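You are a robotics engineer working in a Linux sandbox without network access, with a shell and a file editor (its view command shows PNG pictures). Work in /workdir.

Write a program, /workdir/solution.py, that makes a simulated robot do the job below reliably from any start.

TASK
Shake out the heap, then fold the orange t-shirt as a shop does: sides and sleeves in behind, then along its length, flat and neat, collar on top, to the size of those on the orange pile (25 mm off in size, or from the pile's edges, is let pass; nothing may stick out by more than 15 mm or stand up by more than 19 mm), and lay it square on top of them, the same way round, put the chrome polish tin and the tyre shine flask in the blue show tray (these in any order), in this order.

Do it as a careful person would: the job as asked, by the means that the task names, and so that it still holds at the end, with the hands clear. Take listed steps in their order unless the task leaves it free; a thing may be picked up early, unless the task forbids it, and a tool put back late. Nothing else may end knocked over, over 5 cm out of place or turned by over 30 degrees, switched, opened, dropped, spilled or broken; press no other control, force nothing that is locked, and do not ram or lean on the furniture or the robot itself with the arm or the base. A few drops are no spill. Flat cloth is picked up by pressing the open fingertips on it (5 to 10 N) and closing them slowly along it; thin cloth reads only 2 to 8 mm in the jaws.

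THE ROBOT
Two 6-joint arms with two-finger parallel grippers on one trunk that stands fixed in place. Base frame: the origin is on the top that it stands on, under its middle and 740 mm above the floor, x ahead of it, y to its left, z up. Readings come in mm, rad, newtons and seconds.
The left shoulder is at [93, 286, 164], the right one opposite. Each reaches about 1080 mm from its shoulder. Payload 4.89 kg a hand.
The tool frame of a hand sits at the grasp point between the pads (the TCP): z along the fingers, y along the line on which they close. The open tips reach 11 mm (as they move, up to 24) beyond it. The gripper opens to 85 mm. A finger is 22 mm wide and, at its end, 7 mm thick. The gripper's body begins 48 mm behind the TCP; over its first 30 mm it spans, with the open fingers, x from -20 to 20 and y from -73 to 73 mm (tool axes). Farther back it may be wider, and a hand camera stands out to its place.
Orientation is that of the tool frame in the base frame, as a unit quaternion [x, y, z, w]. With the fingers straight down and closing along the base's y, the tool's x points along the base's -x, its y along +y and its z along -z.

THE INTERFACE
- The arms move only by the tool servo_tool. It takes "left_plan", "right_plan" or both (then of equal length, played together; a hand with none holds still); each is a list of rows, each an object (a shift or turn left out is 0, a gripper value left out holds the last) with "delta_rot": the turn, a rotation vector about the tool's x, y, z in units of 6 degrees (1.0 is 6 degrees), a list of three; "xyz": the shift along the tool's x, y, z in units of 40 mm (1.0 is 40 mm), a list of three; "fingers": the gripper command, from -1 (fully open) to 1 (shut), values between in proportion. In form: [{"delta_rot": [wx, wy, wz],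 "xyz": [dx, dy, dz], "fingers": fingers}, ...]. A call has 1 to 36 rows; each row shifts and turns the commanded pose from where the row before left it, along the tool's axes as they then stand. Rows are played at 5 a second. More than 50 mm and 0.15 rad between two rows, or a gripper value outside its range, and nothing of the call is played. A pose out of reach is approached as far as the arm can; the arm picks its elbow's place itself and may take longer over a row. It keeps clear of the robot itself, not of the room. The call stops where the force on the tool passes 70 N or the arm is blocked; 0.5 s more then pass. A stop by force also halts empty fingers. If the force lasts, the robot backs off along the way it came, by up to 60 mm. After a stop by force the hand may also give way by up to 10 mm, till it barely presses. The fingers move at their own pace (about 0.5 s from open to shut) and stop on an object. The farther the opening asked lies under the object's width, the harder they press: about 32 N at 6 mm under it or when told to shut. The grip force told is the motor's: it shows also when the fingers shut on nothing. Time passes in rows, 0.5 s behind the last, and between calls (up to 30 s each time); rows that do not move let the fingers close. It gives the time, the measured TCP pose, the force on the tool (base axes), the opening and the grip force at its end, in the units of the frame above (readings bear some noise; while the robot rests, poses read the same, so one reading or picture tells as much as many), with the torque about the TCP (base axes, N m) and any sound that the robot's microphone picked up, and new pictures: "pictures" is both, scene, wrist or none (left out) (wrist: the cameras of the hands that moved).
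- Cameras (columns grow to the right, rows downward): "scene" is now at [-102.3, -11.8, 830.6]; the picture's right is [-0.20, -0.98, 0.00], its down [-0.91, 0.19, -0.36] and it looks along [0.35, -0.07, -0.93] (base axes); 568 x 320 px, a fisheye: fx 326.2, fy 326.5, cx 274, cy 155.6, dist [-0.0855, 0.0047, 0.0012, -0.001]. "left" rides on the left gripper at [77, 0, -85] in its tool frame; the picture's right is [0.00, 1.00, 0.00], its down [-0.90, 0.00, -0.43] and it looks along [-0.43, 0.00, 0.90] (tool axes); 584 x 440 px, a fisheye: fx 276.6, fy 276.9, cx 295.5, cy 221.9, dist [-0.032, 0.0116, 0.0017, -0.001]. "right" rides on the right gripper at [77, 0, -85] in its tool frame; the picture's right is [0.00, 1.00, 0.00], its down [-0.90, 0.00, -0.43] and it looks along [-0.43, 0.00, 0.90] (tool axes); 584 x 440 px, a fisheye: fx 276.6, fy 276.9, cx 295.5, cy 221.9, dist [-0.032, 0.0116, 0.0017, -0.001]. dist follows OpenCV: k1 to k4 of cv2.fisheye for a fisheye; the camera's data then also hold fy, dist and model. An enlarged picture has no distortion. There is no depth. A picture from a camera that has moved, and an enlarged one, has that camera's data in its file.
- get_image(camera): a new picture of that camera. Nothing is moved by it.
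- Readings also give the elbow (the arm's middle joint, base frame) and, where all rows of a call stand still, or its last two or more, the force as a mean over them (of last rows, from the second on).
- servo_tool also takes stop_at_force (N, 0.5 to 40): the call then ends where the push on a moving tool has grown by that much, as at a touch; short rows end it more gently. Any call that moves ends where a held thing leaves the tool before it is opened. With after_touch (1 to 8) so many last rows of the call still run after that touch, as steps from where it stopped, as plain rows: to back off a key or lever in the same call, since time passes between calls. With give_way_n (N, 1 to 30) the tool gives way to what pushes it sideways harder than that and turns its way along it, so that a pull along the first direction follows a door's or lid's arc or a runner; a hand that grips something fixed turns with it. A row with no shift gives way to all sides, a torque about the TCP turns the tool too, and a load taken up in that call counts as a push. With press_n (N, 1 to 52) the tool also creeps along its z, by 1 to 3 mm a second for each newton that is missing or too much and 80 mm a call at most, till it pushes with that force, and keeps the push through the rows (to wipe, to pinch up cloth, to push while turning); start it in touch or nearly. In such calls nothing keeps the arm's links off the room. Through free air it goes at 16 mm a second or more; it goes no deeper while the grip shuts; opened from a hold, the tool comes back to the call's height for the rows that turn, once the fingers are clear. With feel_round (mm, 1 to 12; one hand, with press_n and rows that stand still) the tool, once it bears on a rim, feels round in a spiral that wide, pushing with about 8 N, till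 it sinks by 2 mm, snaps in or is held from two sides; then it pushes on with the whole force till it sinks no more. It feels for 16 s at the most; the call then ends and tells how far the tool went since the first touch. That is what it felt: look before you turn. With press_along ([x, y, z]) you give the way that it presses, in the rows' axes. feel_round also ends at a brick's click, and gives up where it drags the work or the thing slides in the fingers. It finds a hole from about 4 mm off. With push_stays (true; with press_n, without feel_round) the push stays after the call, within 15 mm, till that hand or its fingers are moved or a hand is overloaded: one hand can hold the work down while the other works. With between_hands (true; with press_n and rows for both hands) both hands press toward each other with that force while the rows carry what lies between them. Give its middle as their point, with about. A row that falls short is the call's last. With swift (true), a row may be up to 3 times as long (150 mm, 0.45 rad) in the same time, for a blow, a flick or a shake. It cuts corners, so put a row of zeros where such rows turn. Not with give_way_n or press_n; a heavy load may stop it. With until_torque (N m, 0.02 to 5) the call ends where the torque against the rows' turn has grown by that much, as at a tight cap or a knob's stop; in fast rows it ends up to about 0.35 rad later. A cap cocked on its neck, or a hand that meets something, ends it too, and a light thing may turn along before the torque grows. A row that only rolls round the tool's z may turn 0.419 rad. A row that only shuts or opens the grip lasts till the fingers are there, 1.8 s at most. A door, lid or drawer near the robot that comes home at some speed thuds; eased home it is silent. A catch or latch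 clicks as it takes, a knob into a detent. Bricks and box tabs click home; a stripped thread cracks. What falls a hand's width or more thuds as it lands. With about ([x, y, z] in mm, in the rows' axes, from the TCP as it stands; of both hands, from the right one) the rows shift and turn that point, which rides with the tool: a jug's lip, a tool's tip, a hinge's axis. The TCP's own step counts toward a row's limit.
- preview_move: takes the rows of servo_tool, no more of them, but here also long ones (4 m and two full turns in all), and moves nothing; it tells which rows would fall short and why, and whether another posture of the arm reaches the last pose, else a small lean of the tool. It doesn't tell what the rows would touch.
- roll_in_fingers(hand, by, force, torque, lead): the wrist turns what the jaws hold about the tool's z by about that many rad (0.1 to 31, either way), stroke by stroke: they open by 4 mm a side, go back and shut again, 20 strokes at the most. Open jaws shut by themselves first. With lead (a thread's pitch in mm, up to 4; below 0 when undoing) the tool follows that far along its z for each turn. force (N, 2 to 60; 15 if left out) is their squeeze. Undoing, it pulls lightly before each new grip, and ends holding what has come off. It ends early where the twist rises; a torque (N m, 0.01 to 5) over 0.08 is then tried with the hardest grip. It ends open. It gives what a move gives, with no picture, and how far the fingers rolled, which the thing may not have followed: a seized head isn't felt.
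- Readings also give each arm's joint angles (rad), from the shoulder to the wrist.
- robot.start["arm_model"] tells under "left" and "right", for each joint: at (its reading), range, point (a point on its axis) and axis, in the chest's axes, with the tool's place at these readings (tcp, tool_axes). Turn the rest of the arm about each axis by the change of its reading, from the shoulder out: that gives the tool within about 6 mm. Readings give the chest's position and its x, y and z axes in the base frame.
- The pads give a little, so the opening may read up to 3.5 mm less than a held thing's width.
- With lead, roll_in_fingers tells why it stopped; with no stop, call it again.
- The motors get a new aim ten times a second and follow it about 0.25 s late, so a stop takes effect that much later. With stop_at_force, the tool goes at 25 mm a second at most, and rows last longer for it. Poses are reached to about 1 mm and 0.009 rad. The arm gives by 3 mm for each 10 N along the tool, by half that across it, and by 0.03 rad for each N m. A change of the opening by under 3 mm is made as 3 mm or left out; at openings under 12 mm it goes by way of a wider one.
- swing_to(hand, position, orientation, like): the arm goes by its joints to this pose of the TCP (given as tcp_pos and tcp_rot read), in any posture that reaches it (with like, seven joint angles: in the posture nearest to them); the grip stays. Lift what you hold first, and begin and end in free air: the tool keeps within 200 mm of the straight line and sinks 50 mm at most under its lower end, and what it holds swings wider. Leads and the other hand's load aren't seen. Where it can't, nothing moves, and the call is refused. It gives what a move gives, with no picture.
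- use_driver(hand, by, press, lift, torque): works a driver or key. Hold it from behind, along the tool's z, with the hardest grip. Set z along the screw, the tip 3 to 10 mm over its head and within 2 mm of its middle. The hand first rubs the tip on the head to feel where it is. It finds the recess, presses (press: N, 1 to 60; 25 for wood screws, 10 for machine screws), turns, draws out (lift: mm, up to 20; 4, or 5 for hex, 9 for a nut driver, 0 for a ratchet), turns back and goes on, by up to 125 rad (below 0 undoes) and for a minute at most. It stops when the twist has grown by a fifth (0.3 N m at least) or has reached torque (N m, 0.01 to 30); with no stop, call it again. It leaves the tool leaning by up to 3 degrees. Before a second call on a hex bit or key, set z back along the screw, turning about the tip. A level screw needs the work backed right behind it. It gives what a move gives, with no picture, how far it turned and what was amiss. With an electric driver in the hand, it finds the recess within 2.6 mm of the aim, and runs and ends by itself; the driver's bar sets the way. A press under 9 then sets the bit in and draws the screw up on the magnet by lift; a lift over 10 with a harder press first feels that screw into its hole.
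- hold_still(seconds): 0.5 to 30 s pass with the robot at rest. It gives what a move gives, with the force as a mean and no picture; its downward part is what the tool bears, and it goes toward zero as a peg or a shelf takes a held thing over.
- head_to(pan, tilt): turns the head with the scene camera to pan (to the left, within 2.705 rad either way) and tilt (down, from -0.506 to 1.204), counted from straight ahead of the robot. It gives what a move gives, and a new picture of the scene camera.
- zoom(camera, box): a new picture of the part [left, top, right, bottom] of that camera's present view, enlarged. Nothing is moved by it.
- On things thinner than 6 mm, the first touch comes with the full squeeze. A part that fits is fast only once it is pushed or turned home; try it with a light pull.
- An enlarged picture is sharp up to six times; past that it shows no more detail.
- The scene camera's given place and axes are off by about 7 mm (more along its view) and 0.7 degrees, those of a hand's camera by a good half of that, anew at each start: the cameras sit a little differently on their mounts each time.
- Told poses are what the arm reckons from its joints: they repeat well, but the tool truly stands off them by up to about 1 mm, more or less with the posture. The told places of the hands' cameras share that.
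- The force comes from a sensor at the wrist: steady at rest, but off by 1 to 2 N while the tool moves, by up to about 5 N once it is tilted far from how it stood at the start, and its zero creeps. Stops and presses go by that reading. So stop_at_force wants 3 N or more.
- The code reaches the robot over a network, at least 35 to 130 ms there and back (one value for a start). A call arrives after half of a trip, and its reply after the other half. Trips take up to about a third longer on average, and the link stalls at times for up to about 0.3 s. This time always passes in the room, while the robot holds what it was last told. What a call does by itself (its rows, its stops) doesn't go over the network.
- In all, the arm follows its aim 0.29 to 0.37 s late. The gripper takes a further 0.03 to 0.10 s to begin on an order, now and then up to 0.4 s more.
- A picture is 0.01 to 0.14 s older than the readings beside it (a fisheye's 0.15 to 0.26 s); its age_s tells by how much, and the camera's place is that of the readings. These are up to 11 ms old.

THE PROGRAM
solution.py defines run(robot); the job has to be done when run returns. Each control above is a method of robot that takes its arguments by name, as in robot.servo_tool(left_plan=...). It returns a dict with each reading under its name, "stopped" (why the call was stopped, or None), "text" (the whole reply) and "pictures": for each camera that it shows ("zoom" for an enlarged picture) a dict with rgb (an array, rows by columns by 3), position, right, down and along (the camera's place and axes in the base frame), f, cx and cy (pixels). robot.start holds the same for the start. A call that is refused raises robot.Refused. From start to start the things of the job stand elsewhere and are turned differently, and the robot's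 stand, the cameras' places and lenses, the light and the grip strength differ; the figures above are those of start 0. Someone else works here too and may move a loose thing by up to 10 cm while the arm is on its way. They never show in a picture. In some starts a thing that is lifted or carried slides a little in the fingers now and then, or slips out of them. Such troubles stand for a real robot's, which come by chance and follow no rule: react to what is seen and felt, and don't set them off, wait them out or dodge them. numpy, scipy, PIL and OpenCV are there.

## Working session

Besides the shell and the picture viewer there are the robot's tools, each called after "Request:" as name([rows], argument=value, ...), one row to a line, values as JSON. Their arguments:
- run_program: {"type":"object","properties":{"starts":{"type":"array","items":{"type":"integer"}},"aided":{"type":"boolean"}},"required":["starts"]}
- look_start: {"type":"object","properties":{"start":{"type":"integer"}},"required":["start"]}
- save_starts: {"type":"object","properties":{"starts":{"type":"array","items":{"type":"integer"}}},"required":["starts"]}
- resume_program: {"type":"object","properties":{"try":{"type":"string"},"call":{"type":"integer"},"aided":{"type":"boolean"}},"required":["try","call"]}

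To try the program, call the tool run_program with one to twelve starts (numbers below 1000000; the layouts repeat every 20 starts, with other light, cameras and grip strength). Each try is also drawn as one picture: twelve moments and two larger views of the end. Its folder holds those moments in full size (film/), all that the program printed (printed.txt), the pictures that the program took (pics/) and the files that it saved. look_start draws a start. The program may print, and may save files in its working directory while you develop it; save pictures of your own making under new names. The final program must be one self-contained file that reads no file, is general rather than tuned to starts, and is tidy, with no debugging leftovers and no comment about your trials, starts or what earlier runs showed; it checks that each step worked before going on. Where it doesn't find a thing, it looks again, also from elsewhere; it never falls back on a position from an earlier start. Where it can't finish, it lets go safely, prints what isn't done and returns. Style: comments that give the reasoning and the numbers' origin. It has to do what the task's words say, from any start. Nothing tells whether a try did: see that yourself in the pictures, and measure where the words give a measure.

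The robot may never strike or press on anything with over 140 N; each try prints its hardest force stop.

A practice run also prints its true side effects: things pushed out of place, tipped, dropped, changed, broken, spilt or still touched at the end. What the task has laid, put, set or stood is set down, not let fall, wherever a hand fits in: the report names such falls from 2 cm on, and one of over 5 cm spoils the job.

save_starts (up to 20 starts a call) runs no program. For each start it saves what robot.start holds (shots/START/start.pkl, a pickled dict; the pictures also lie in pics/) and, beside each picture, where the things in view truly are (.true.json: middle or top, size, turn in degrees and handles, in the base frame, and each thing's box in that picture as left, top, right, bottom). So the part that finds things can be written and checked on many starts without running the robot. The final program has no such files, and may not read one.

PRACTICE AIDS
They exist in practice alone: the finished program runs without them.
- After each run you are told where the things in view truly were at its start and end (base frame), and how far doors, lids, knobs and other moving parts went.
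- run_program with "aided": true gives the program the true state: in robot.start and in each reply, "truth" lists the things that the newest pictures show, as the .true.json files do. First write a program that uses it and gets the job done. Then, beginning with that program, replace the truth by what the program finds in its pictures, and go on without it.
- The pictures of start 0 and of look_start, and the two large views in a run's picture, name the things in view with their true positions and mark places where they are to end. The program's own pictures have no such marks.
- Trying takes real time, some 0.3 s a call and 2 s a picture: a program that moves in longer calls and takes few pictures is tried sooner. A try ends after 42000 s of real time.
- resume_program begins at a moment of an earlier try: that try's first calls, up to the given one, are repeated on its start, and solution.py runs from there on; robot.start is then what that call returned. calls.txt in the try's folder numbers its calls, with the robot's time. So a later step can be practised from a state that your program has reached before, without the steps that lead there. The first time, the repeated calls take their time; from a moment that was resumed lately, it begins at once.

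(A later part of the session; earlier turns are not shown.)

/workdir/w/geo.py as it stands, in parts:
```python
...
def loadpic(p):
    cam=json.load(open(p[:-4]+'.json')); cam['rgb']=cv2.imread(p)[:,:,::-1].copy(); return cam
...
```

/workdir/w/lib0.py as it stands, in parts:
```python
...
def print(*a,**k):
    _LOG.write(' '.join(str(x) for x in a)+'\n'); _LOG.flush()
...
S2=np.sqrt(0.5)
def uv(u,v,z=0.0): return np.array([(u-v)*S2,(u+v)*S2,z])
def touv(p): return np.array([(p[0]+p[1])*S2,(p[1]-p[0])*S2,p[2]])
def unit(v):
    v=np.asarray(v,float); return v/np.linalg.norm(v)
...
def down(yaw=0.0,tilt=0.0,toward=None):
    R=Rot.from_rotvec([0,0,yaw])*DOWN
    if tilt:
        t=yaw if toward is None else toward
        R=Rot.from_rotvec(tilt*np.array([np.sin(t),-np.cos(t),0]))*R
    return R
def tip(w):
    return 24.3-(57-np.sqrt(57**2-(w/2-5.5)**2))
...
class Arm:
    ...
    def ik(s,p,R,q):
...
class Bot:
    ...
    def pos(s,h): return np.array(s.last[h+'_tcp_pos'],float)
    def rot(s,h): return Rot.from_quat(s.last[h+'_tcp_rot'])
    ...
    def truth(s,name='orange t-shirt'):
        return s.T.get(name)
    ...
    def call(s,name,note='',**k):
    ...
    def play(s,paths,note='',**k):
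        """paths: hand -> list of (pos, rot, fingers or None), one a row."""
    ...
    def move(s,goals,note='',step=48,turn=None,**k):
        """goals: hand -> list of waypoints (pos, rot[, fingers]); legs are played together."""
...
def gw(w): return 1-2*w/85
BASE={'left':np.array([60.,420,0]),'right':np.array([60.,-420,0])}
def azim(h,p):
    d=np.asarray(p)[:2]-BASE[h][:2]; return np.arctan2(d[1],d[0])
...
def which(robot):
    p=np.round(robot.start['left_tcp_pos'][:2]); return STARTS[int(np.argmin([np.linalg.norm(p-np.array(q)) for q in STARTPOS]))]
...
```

View /workdir/w/t.png

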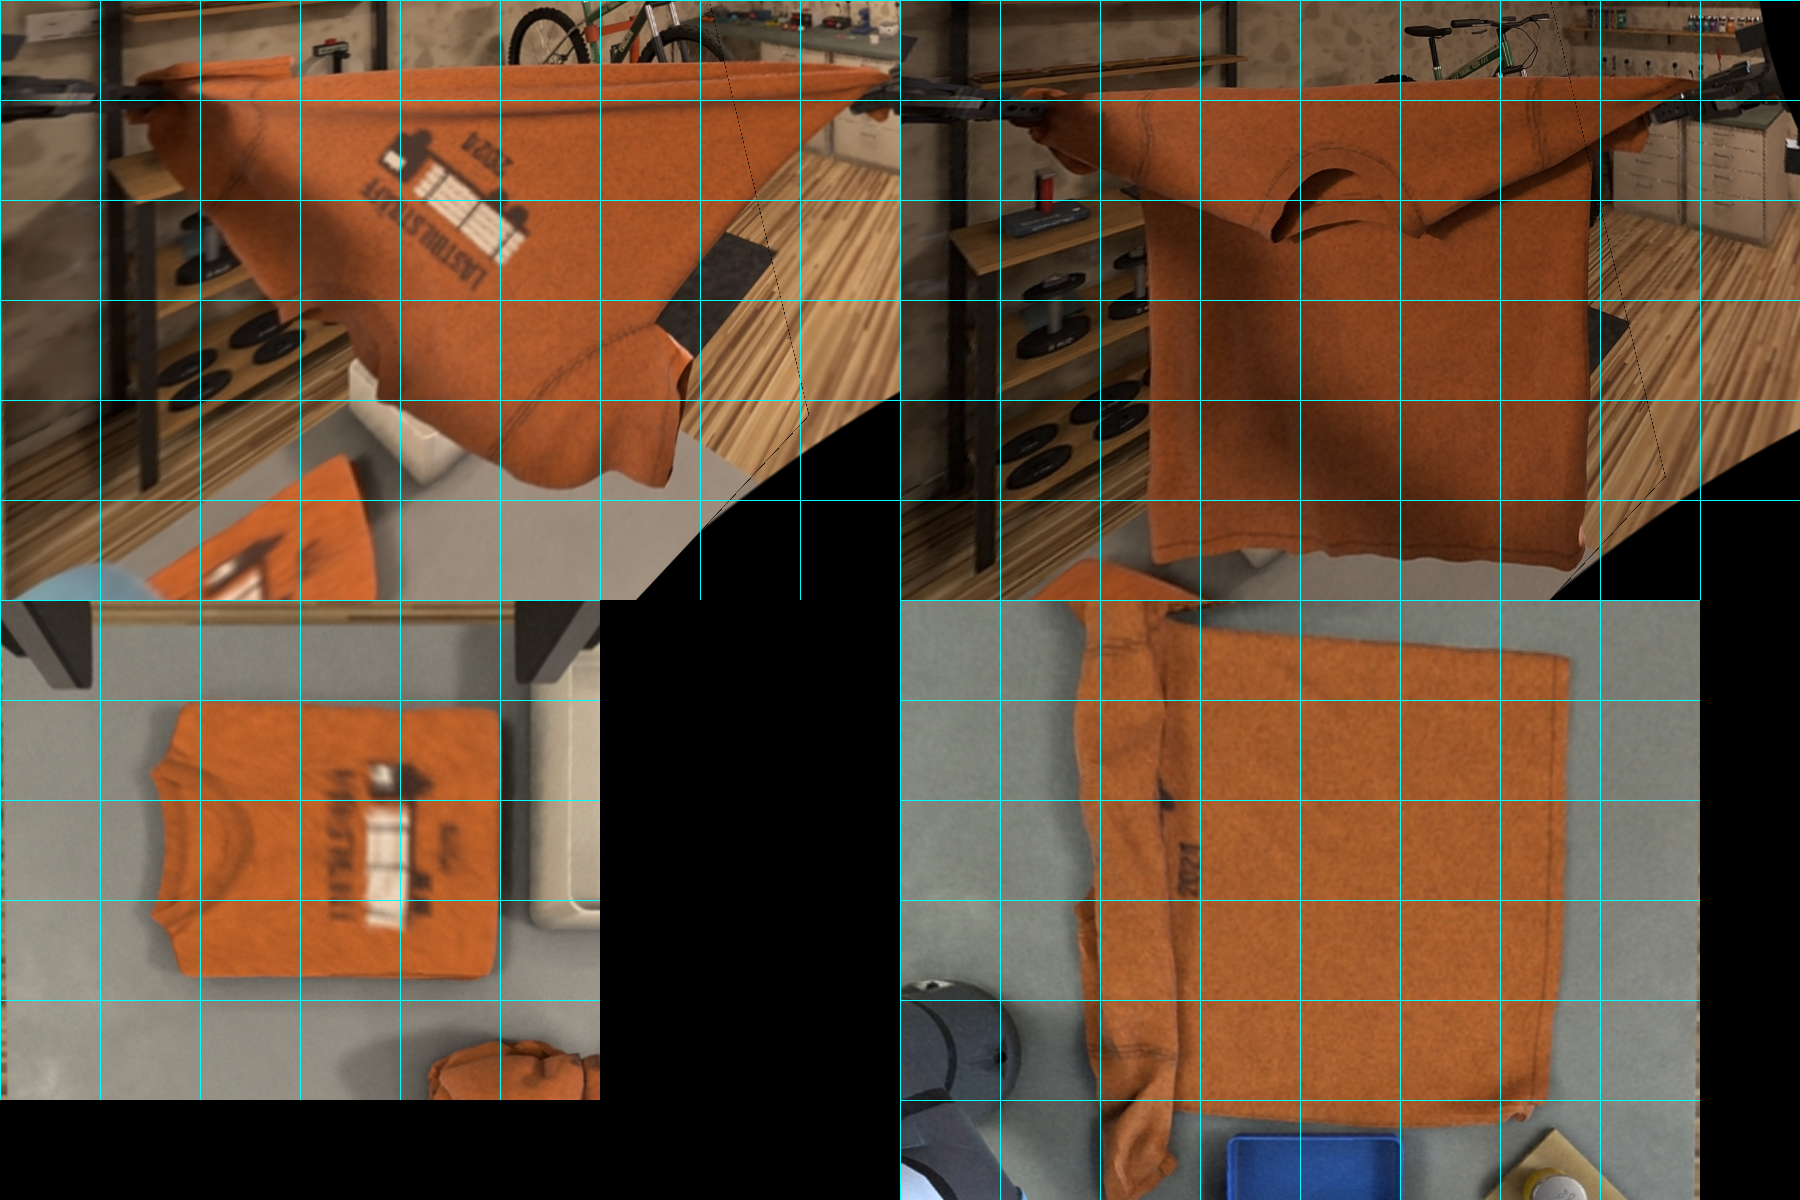

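```bash
cd /workdir
cat > w/lib1.py <<'EOF'
# ---------------------------------------------------------------- poses
U=uv(1,0); V=uv(0,1); Z=np.array([0,0,1.])
def stretch_of(h,p,R):
    z=R.apply([0,0,1.]); W=np.asarray(p)-242*z-BASE[h]
    r=np.hypot(W[0],W[1])
    if r<140: return 0.0
    az=np.arctan2(W[1],W[0])+np.arcsin(134/r)*(1 if h=='left' else -1)
    a=np.array([-np.sin(az),np.cos(az),0]); f=np.array([np.cos(az),np.sin(az),0])
    w1=W-100*unit(np.cross(z,a))
    return np.hypot(w1@f,w1[2]-164)/817
def pose(h,p,yaw,along=None,lim=0.975):
    """Upright where the arm allows, else leaned just enough. along: lean only about the closing axis."""
    p=np.asarray(p,float); az=azim(h,p); r=np.linalg.norm((p-BASE[h])[:2])
    def lean(to):
        if not along: return to
        return yaw if np.cos(to-yaw)>0 else yaw+np.pi
    if r<270:
        for t in range(0,50,2):
            R=down(yaw,np.radians(t),lean(az+np.pi))
            if np.linalg.norm((p-242*R.apply([0,0,1.])-BASE[h])[:2])>=(268 if p[2]<150 else 240): break
        if stretch_of(h,p,R)<=lim: return p,R
    best=None
    for t in range(0,100,2):
        R=down(yaw,np.radians(t),lean(az)); s=stretch_of(h,p,R)
        if s<=lim: return p,R
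        if best is None or s<best[0]: best=(s,R)
    print('   far',h,touv(p).round(),best[0])
    return p,best[1]
# ---------------------------------------------------------------- pictures
def project(cam, P):
    d=np.asarray(P,float)-np.asarray(cam['position'],float)
    x=d@np.asarray(cam['right']); y=d@np.asarray(cam['down']); z=d@np.asarray(cam['along'])
    fy=cam.get('fy',cam['f'])
    if cam.get('model')=='fisheye':
        r=np.hypot(x,y)+1e-9; th=np.arctan2(r,z); k=cam['dist']; t2=th*th
        td=th*(1+t2*(k[0]+t2*(k[1]+t2*(k[2]+t2*k[3]))))
        u=cam['f']*td*x/r+cam['cx']; v=fy*td*y/r+cam['cy']; bad=th>1.35
    else:
        u=cam['f']*x/z+cam['cx']; v=fy*y/z+cam['cy']; bad=z<=0
    return np.stack([np.where(bad,-1e4,u),v],-1)
RES=2.0; U0,U1,V0,V1=60,1160,-600,400
def topmap(cam,z=3):
    A,B=np.meshgrid(np.arange(U1,U0,-RES),np.arange(V1,V0,-RES),indexing='ij')
    p=project(cam,np.stack([(A-B)*S2,(A+B)*S2,A*0+z],-1)).astype(np.float32)
    return cv2.remap(cam['rgb'],p[...,0],p[...,1],cv2.INTER_LINEAR)
def px(p):
    q=touv(np.r_[p[:2],0]); return np.array([(V1-q[1])/RES,(U1-q[0])/RES])
def unpx(c):
    c=np.asarray(c,float); a=U1-c[...,1]*RES; b=V1-c[...,0]*RES
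    return np.stack([(a-b)*S2,(a+b)*S2,0*a],-1)
def orange(im):
    f=cv2.GaussianBlur(im,(3,3),0).astype(np.float32)+1
    r=f[...,1]/f[...,0]; sel=(r>0.85)&(f[...,0]>50); sel[:150]=False; sel[:,:80]=False; sel[:,400:]=False
    grey=np.median(f[sel],0); f=f/grey
    return ((f[...,1]/f[...,0]<0.68)&(f[...,2]/f[...,0]<0.5)).astype(np.uint8)
class View:
    def __init__(s,b,cam,name):
        s.im=topmap(cam); m=orange(s.im)
        m[:,int((V1-b.edge+4)/RES):]=0; m[:,:int((V1-b.edge-805)/RES)]=0
        t=b.pile; c=np.array(t['centre']); a=np.radians(t['yaw']); d=np.array([np.cos(a),np.sin(a),0]); e=np.array([-d[1],d[0],0])
        cp=cam['position']; pts=[]
        for z in (0,40):
            for i,j in((1,1),(1,-1),(-1,-1),(-1,1)):
                q=c+150*i*d+192*j*e; q[2]=z; pts.append(px(cp+(q-cp)*(cp[2]-3)/(cp[2]-z)))
        cv2.fillConvexPoly(m,cv2.convexHull(np.array(pts).astype(np.int32)),0)
        m=cv2.morphologyEx(m,cv2.MORPH_OPEN,np.ones((3,3),np.uint8))
        cs,_=cv2.findContours(m,cv2.RETR_EXTERNAL,cv2.CHAIN_APPROX_NONE); c=max(cs,key=cv2.contourArea)
        s.m=np.zeros_like(m); cv2.drawContours(s.m,[c],-1,1,-1); s.out=unpx(c[:,0]); s.c=c
        s.mid=unpx(np.argwhere(s.m)[:,::-1].mean(0)); s.name=name
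    def inside(s,p):
        c=np.round(px(p)).astype(int)
        return 0<=c[1]<s.m.shape[0] and 0<=c[0]<s.m.shape[1] and s.m[c[1],c[0]]>0
    def end(s,p,d):
        p=np.array(p,float); p[2]=0
        while s.inside(p+d): p=p+d
        return p
    def inward(s,p,dist,r=45):
        P=unpx(np.argwhere(s.m)[:,::-1]); q=P[np.linalg.norm(P-p,axis=1)<r].mean(0)
        return p+unit(q-p)*dist
    def save(s,*pts):
        im=s.im[:,:,::-1].copy(); cv2.drawContours(im,[s.c],-1,(0,255,0),1)
        for p in pts: cv2.circle(im,tuple(int(x) for x in px(p)),4,(255,0,0),-1)
        cv2.imwrite('v_%s.png'%s.name,im)
YAW={'left':np.radians(-45),'right':np.radians(135)}
def look(b,name):
    g={}
    for h in ('left','right'):
        p=b.pos(h); g[h]=[(np.array([p[0],p[1],max(p[2],200)]),b.rot(h),gw(85))]
    g['left']+=[pose('left',uv(500,-130,400),0),(uv(500,-130,630),down(np.pi/4))]
    g['right']+=[pose('right',uv(250,-480,350),np.pi/2),(uv(60,-480,400),down(np.pi/2))]
    o=b.move(g,'look '+name,step=140,pictures='wrist')
    o=b.call('hold_still',seconds=0.5)
    cam=b.call('get_image',camera='left')['pictures']['left']
    b.call('zoom',camera='left',box=[146,0,446,300])
    b.nv+=1
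    return View(b,cam,'%02d_%s'%(b.nv,name))
def pinch2(b,at,w=45,z0=6,force=7,note='pinch',pre=2,steps=3):
    """at: hand -> (point, yaw)"""
    over={}; low={}
    for h,(p,yaw) in at.items():
        p,R=pose(h,np.r_[p[:2],25],yaw,along=True,lim=0.985); z=R.apply([0,0,1.]); t=np.arccos(-z[2])
        p=np.r_[p[:2],z0+tip(w)*np.cos(t)+11*np.sin(t)]
        if t>0.01: p[:2]-=unit(z[:2])*(tip(w)*np.sin(t)-11*np.cos(t)*min(1,t/0.3))
        print('  pinch',h,touv(p).round(),'tilt',np.degrees(t).round())
        mid=(b.pos(h)+p)/2; mid[2]=max(b.pos(h)[2]*0.6,280)
        over[h]=[pose(h,mid,yaw)+(gw(w),),(p+[0,0,130],R),(p+[0,0,70],R)]; low[h]=(p,R)
    b.move(over,note+' over',step=130,pictures='wrist')
    b.move(low,note+' down',step=40)
    rows={h:[(b.pos(h),b.rot(h),None)]*pre+[(b.pos(h),b.rot(h),gw(w*(1-i/steps))) for i in range(1,steps+1)] for h in at}
    return b.play(rows,note+' shut',press_n=force)
def carry(b,way,yaws,note,step=48,**k):
    """way: list of dicts hand -> point"""
    return b.move({h:[pose(h,w[h],yaws[h] if not isinstance(yaws,list) else yaws[i][h]) for i,w in enumerate(way)] for h in way[0]},note,step=step,**k)
def release(b,hands,w=40,away=None):
    g={}
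    for h in hands:
        p,R=b.pos(h),b.rot(h); a=np.zeros(3) if away is None else away
        g[h]=[(p+[0,0,1],R,gw(w)),(p+[0,0,2],R,gw(w)),(p+[0,0,4],R,gw(w)),(p+a+[0,0,30],R,None),(p+a+[0,0,75],R,None)]
    return b.play(g,'release')
EOF
cat > w/e4.py <<'EOF'
def line_lay(b,vw):
    o=vw.out; p=o[np.argmax(np.linalg.norm(o-vw.mid,axis=1))]; q=vw.inward(p,18); vw.save(q)
    a=np.arctan2(*(q-p)[1::-1]); a=(a+np.radians(110))%np.pi-np.radians(110)
    pinch2(b,{'left':(q,a)},w=70,z0=16,force=6)
    A=uv(b.u0+190,b.edge+70); B=uv(b.u0+350,b.edge+770); d=unit(B-A); y=YAW['left']
    mid=uv(b.u0+250,b.edge+250)
    way=[q+200*Z,mid+600*Z,mid+880*Z]
    carry(b,[{'left':w} for w in way],[{'left':a},{'left':y},{'left':y}],'lift',step=90)
    P,R=b.pos('left'),b.rot('left')
    b.play({'left':[(P-90*Z,R,None),(P-90*Z,R,None),(P,R,None),(P,R,None)]*2},'shake',swift=True,pictures='scene')
    way=[A+850*Z,A+780*Z]+[A+d*s+(780-s)*Z for s in (120,260,450,720)]+[A+d*745+35*Z]
    carry(b,[{'left':w} for w in way],{'left':y},'line',step=70)
    release(b,['left'],60)
def diagonal(b,vw):
    o=vw.out; d=unit(uv(0.22,1)); pL=o[np.argmax(o@d)]; pR=o[np.argmin(o@d)]
    qL,qR=vw.inward(pL,18),vw.inward(pR,18); vw.save(qL,qR); s=np.linalg.norm(qL-qR); print('line',s)
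    pinch2(b,{'left':(qL,np.radians(-57)),'right':(qR,np.radians(123))},w=60,z0=10)
    s=max(s+25,735)
    e=uv(np.cos(0.35),np.sin(0.35)); g=uv(np.sin(0.35),-np.cos(0.35)); sh=uv(b.u0+190,b.edge+550)
    R0=sh-385*e
    y0={'left':np.radians(-57),'right':np.radians(123)}; y1={'left':np.radians(-105),'right':np.radians(75)}
    def two(t,z): return {'right':R0+g*t+z*Z,'left':R0+s*e+g*t+z*Z}
    way=[{'left':qL+250*Z-20*d,'right':qR+250*Z+20*d},{'left':uv(b.u0+430,b.edge+660,560),'right':uv(b.u0-20,b.edge+180,560)},two(0,540)]
    carry(b,way,[y0,{'left':np.radians(-85),'right':np.radians(100)},y1],'diag up',step=80,pictures='scene')
    way=[two(-20,470),two(220,230),{'right':uv(b.u0+90,b.edge+110,120),'left':uv(b.u0+520,b.edge+380,110)},{'right':uv(b.u0+130,b.edge+50,35),'left':uv(b.u0+440,b.edge+300,45)}]
    carry(b,way,y1,'diag lay',step=55)
    release(b,['left','right'],60)
def side_lay(b,vw,par):
    T=b.truth(); C=np.array(T['own_corners'])*[1,1,0]; neck=np.array(T['neck'])*[1,1,0]
    k=int(np.argmin([np.linalg.norm(C[i]-uv(b.u0+130,b.edge+50)) for i in (0,1)])); S=C[3-k]
    o=vw.out; t=S+150*unit(neck-S); t=t+unit(t-vw.mid)*20
    pL=o[np.argmin(np.linalg.norm(o-t,axis=1))]; pR=o[np.argmin(np.linalg.norm(o-C[k],axis=1))]
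    qL,qR=vw.inward(pL,15),vw.inward(pR,18); vw.save(qL,qR); print('side',k,np.linalg.norm(qL-qR))
    pinch2(b,{'left':(qL,YAW['left']),'right':(qR,YAW['right'])},w=par['w'],z0=8)
    s=par['span']; vR=b.edge+25
    def two(u,z): return {'right':uv(b.u0+u,vR,z),'left':uv(b.u0+u,vR+s,z)}
    carry(b,[{'left':qL+200*Z,'right':qR+200*Z},two(250,640)],YAW,'side up',step=90,pictures='scene')
    b.call('zoom',camera='scene',box=[150,0,470,320])
    if k==0: way=[two(330,580),two(450,460),two(440,440),two(230,230),two(30,35),two(10,28)]
    else: way=[two(130,580),two(20,460),two(30,440),two(230,240),two(420,50),two(450,35)]
    carry(b,way,YAW,'side lay',step=55)
    release(b,['left','right'],50)
def tuck(b,qL,qR,out,shift,par,yaws=YAW,H=230,note='tuck'):
    pinch2(b,{'left':(qL,yaws['left']),'right':(qR,yaws['right'])},w=par['tw'],z0=6,force=par['f'],note=note)
    d=unit(qL-qR)*par['pull']/2
    def two(t,z,f=1): return {'right':qR-d*f+out*t+z*Z,'left':qL+d*f+out*t+z*Z}
    way=[two(-30,70,0.5),two(-(H-40),H+20),two(-(H-60),H+10),two(-20,55),two(shift,32),two(shift,26)]
    carry(b,way[:2],yaws,note+' up',step=48,pictures='both')
    carry(b,way[2:],yaws,note+' lay',step=40,pictures='wrist')
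    release(b,['left','right'],35)
def run(robot):
    b=Bot(robot); n=which(robot); print('start',n); b.nv=0
    for th in robot.start['truth']: b.T[th['name']]=th
    b.edge=-490+{0:50,3:100}.get(n,0); b.u0=290-{0:50,16:50,10:100,17:100}.get(n,0)
    par={1:dict(w=45,span=550,tw=40,f=7,pull=10),2:dict(w=45,span=560,tw=55,f=7,pull=10),5:dict(w=55,span=540,tw=30,f=9,pull=15),
         6:dict(w=45,span=550,tw=40,f=9,pull=10),9:dict(w=55,span=560,tw=55,f=5,pull=5),13:dict(w=45,span=550,tw=70,f=7,pull=10)}[n]
    b.call('head_to',pan=0.45,tilt=0.62)
    b.move({'left':(uv(850,0,450),down(np.pi/4))},step=120,pictures='wrist'); b.pile=b.T['folded orange t-shirt']
    line_lay(b,look(b,'heap'))
    diagonal(b,look(b,'line'))
    side_lay(b,look(b,'diag'),par)
    vw=look(b,'flat')
    T=b.truth(); C=np.array(T['own_corners'])*[1,1,0]; neck=np.array(T['neck'])*[1,1,0]
    if T['lies_open']<0.6: vw.save(); return
    m=(C[0]+C[1])/2; y=unit(neck-m); x=np.array([y[1],-y[0],0]); c=m+300*y
    qL=vw.end(c-140*x,y)-16*y; qR=vw.end(c-140*x,-y)+16*y; vw.save(qL,qR)
    tuck(b,qL,qR,-x,min(60,(qL+qR)@U/2-b.u0-40),par,note='near')
    vw=look(b,'near')
    e=np.array([vw.end(vw.mid+y*t,-x) for t in (-200,-150,-100,100,150,200)]); y=unit(e[3:].mean(0)-e[:3].mean(0)); x=np.array([y[1],-y[0],0]); c=e.mean(0)+279*x
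    qL=vw.end(c,y)-16*y; qR=vw.end(c,-y)+16*y; vw.save(qL,qR)
    tuck(b,qL,qR,x,20,par,note='far')
    vw=look(b,'far')
    top=np.max(vw.out@y); c=vw.mid+y*(top-361-vw.mid@y)
    qL=vw.end(c,x)-16*x; qR=vw.end(c,-x)+16*x; vw.save(qL,qR)
    ys={'left':np.radians(45),'right':np.radians(45)}
    pinch2(b,{'left':(qL,ys['left']),'right':(qR,ys['right'])},w=max(50,par['tw']),z0=12,force=par['f'],note='len')
    def two(t,z): return {'right':qR-3*x-y*t+z*Z,'left':qL+3*x-y*t+z*Z}
    carry(b,[two(-30,80),two(-130,200),two(-130,310)],ys,'len up',pictures='both')
    carry(b,[two(-110,300),two(120,65),two(150,38)],ys,'len lay',step=40,pictures='wrist')
    release(b,['left','right'],40)
    look(b,'packet').save()
EOF
cat w/lib0.py w/lib1.py w/e4.py > solution.py
cat > w/dry.py <<'EOF'
# kinematic dry run: a fake robot that follows the rows with IK and serves stored pictures
import sys,pickle,os,numpy as np
sys.path.insert(0,'/workdir/w')
from geo import loadpic
from scipy.spatial.transform import Rotation as Rot
os.makedirs('/tmp/dry',exist_ok=True); os.chdir('/tmp/dry')
S={}; exec(open('/workdir/solution.py').read(),S)
class Fake:
    def __init__(s,n,pics):
        s.start=pickle.load(open(f'/workdir/shots/{n}/start.pkl','rb')); s.st=dict(s.start); s.pics=pics
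        s.arm={h:S['Arm'](s.start['arm_model'][h],np.array(s.start['chest position'])) for h in('left','right')}
        s.q={h:s.arm[h].at.copy() for h in s.arm}; s.t=0; s.k=0
        s.start['truth']=[{'name':'folded orange t-shirt','centre':[649,654,29],'yaw':59},{'name':'orange t-shirt','own_corners':[[552,-127,0],[876,198,0],[617,631,0],[119,133,0]],'neck':[270,480,0],'lies_open':1,'top_z':3}]
    def servo_tool(s,left_plan=None,right_plan=None,swift=False,**k):
        s.k+=1
        for h,pl in(('left',left_plan),('right',right_plan)):
            if not pl: continue
            p=np.array(s.st[h+'_tcp_pos']); R=Rot.from_quat(s.st[h+'_tcp_rot'])
            for i,r in enumerate(pl):
                d=np.array(r['xyz'])*40; w=np.array(r['delta_rot'])*np.radians(6); f=3 if swift else 1
                assert np.linalg.norm(d)<=50*f and np.linalg.norm(w)<=.15*f,(d,w)
                p=p+R.apply(d); R=R*Rot.from_rotvec(w); q=s.arm[h].ik(p,R,s.q[h])
                if q is None: S['print']('   IKFAIL',h,i,S['touv'](p).round(),s.q[h].round(2))
                else:
                    if np.abs(q-s.q[h]).max()>0.6: S['print']('   JUMP',h,i,(q-s.q[h]).round(2))
                    s.q[h]=q
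            s.st[h+'_tcp_pos']=list(p); s.st[h+'_tcp_rot']=list(R.as_quat())
        s.t+=0.2*len(left_plan or right_plan)+.6; s.st['time_s']=round(s.t,1)
        return dict(s.st,text='')
    def hold_still(s,**k): return dict(s.st,text='')
    head_to=hold_still
    def zoom(s,**k): return {}
    def get_image(s,camera): return {'pictures':{camera:s.pics.pop(0) if len(s.pics)>1 else s.pics[0]}}
if __name__=='__main__':
    f=Fake(1,[loadpic(p) for p in sys.argv[1:]])
    S['run'](f)
EOF
python3 w/dry.py /workdir/runs/004_start1/pics/001_left.png /workdir/runs/005_start1/pics/018_left.png; cut -c1-110 /tmp/dry/log.txt | sed 's/F\[[^]]*\]//g; s/wall   0.0//' | grep -v -E "hold_still|get_image|zoom" | awk '/IKFAIL/{c++; if(c>3)next} !/IKFAIL/{c=0} {print}'
```

```text
start 1
  1 head_to                    t=0.0 L[624 342 334] w85.3  R[ 542 -146  347] w85.3
  2 servo_tool                 t=1.2 L[601 601 450] w85.3  R[ 542 -146  347] w85.3
  3 servo_tool look heap       t=3.2 L[445 262 630] w85.3  R[ 382 -297  400] w85.3
  pinch left [ 472. -174.   32.] tilt 0.0
  7 servo_tool pinch over      t=4.8 L[457 211 102] w85.3  R[ 382 -297  400] w85.3
  8 servo_tool pinch down      t=5.8 L[457 211  32] w85.3  R[ 382 -297  400] w85.3
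  9 servo_tool pinch shut      t=7.4 L[457 211  32] w85.3  R[ 382 -297  400] w85.3
 10 servo_tool lift            t=10.2 L[552 212 880] w85.3  R[ 382 -297  400] w85.
 11 servo_tool shake           t=12.4 L[552 212 880] w85.3  R[ 382 -297  400] w85.
 12 servo_tool line            t=17.2 L[240 673  35] w85.3  R[ 382 -297  400] w85.
 13 servo_tool release         t=18.8 L[240 673 110] w85.3  R[ 382 -297  400] w85.
   JUMP left 2 [ 0.43  0.04 -0.14 -0.1   0.    0.63]
   JUMP left 3 [ 0.41  0.16 -0.2  -0.04 -0.    0.61]
 14 servo_tool look line       t=20.8 L[445 262 630] w85.3  R[ 382 -297  400] w85.
line 593.0439276602981
  pinch left [722. 100.  29.] tilt 0.0
  pinch right [ 314. -330.   29.] tilt 0.0
 18 servo_tool pinch over      t=23.2 L[440 582  99] w85.3  R[456 -11  99] w85.3 F
 19 servo_tool pinch down      t=24.2 L[440 582  29] w85.3  R[456 -11  29] w85.3 F
 20 servo_tool pinch shut      t=25.8 L[440 582  29] w85.3  R[456 -11  29] w85.3 F
 21 servo_tool diag up         t=28.8 L[445 699 540] w85.3  R[135  33 540] w85.3 F
 22 servo_tool diag lay        t=32.8 L[651 382  45] w85.3  R[608 -14  35] w85.3 F
 23 servo_tool release         t=34.4 L[651 382 120] w85.3  R[608 -14 110] w85.3 F
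 24 servo_tool look diag       t=36.6 L[445 262 630] w85.3  R[ 382 -297  400] w85.
side 0 414.3360962749372
  pinch left [307.  84.  32.] tilt 24.0
  pinch right [ 327. -331.   30.] tilt 0.0
 28 servo_tool pinch over      t=38.6 L[157 277 102] w85.3  R[465  -3 100] w85.3 F
 29 servo_tool pinch down      t=39.6 L[157 277  32] w85.3  R[465  -3  30] w85.3 F
 30 servo_tool pinch shut      t=41.2 L[157 277  32] w85.3  R[465  -3  30] w85.3 F
 31 servo_tool side up         t=43.4 L[322 442 640] w85.3  R[711  53 640] w85.3 F
 33 servo_tool side lay        t=48.0 L[152 272  28] w85.3  R[ 541 -117   28] w85.
 34 servo_tool release         t=49.6 L[152 272 103] w85.3  R[ 541 -117  103] w85.
 35 servo_tool look flat       t=51.4 L[445 262 630] w85.3  R[ 382 -297  400] w85.
  pinch left [390.  96.  31.] tilt 26.0
  pinch right [ 390. -337.   28.] tilt 0.0
 39 servo_tool near over       t=53.4 L[208 344 101] w85.3  R[514  38  98] w85.3 F
 40 servo_tool near down       t=54.4 L[208 344  31] w85.3  R[514  38  28] w85.3 F
 41 servo_tool near shut       t=56.0 L[208 344  31] w85.3  R[514  38  28] w85.3 F
 42 servo_tool near up         t=58.2 L[339 482 250] w85.3  R[652 168 250] w85.3 F
 43 servo_tool near lay        t=61.0 L[162 305  26] w85.3  R[475  -8  26] w85.3 F
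 44 servo_tool release         t=62.6 L[162 305 101] w85.3  R[475  -8 101] w85.3 F
 45 servo_tool look near       t=64.4 L[445 262 630] w85.3  R[ 382 -297  400] w85.
  pinch left [529.  88.  29.] tilt 6.0
  pinch right [ 563. -346.   28.] tilt 0.0
 49 servo_tool far over        t=66.6 L[312 436  99] w85.3  R[643 153  98] w85.3 F
 50 servo_tool far down        t=67.6 L[312 436  29] w85.3  R[643 153  28] w85.3 F
 51 servo_tool far shut        t=69.2 L[312 436  29] w85.3  R[643 153  28] w85.3 F
 52 servo_tool far up          t=71.4 L[186 294 250] w85.3  R[524   5 250] w85.3 F
 53 servo_tool far lay         t=74.0 L[322 453  26] w85.3  R[660 165  26] w85.3 F
 54 servo_tool release         t=75.6 L[322 453 101] w85.3  R[660 165 101] w85.3 F
 55 servo_tool look far        t=77.4 L[445 262 630] w85.3  R[ 382 -297  400] w85.
  pinch left [ 737. -220.   33.] tilt 0.0
  pinch right [ 291. -255.   33.] tilt 0.0
 59 servo_tool len over        t=79.2 L[677 365 103] w85.3  R[387  25 103] w85.3 F
 60 servo_tool len down        t=80.2 L[677 365  33] w85.3  R[387  25  33] w85.3 F
 61 servo_tool len shut        t=81.8 L[677 365  33] w85.3  R[387  25  33] w85.3 F
 62 servo_tool len up          t=84.2 L[580 452 310] w85.3  R[286 107 310] w85.3 F
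 63 servo_tool len lay         t=87.2 L[793 270  38] w85.3  R[499 -74  38] w85.3 F
 64 servo_tool release         t=88.8 L[793 270 113] w85.3  R[499 -74 113] w85.3 F
 65 servo_tool look packet     t=90.6 L[445 262 630] w85.3  R[ 382 -297  400] w85.
```

```bash
cd /workdir; ls; wc -l w/*.py solution.py
```

```text
pics
runs
shots
solution.py
start0
w
   36 w/dry.py
   11 w/e1.py
   66 w/e2.py
   48 w/e3.py
   81 w/e4.py
   43 w/geo.py
  131 w/lib0.py
  119 w/lib1.py
   11 w/show.py
  331 solution.py
  877 total
```

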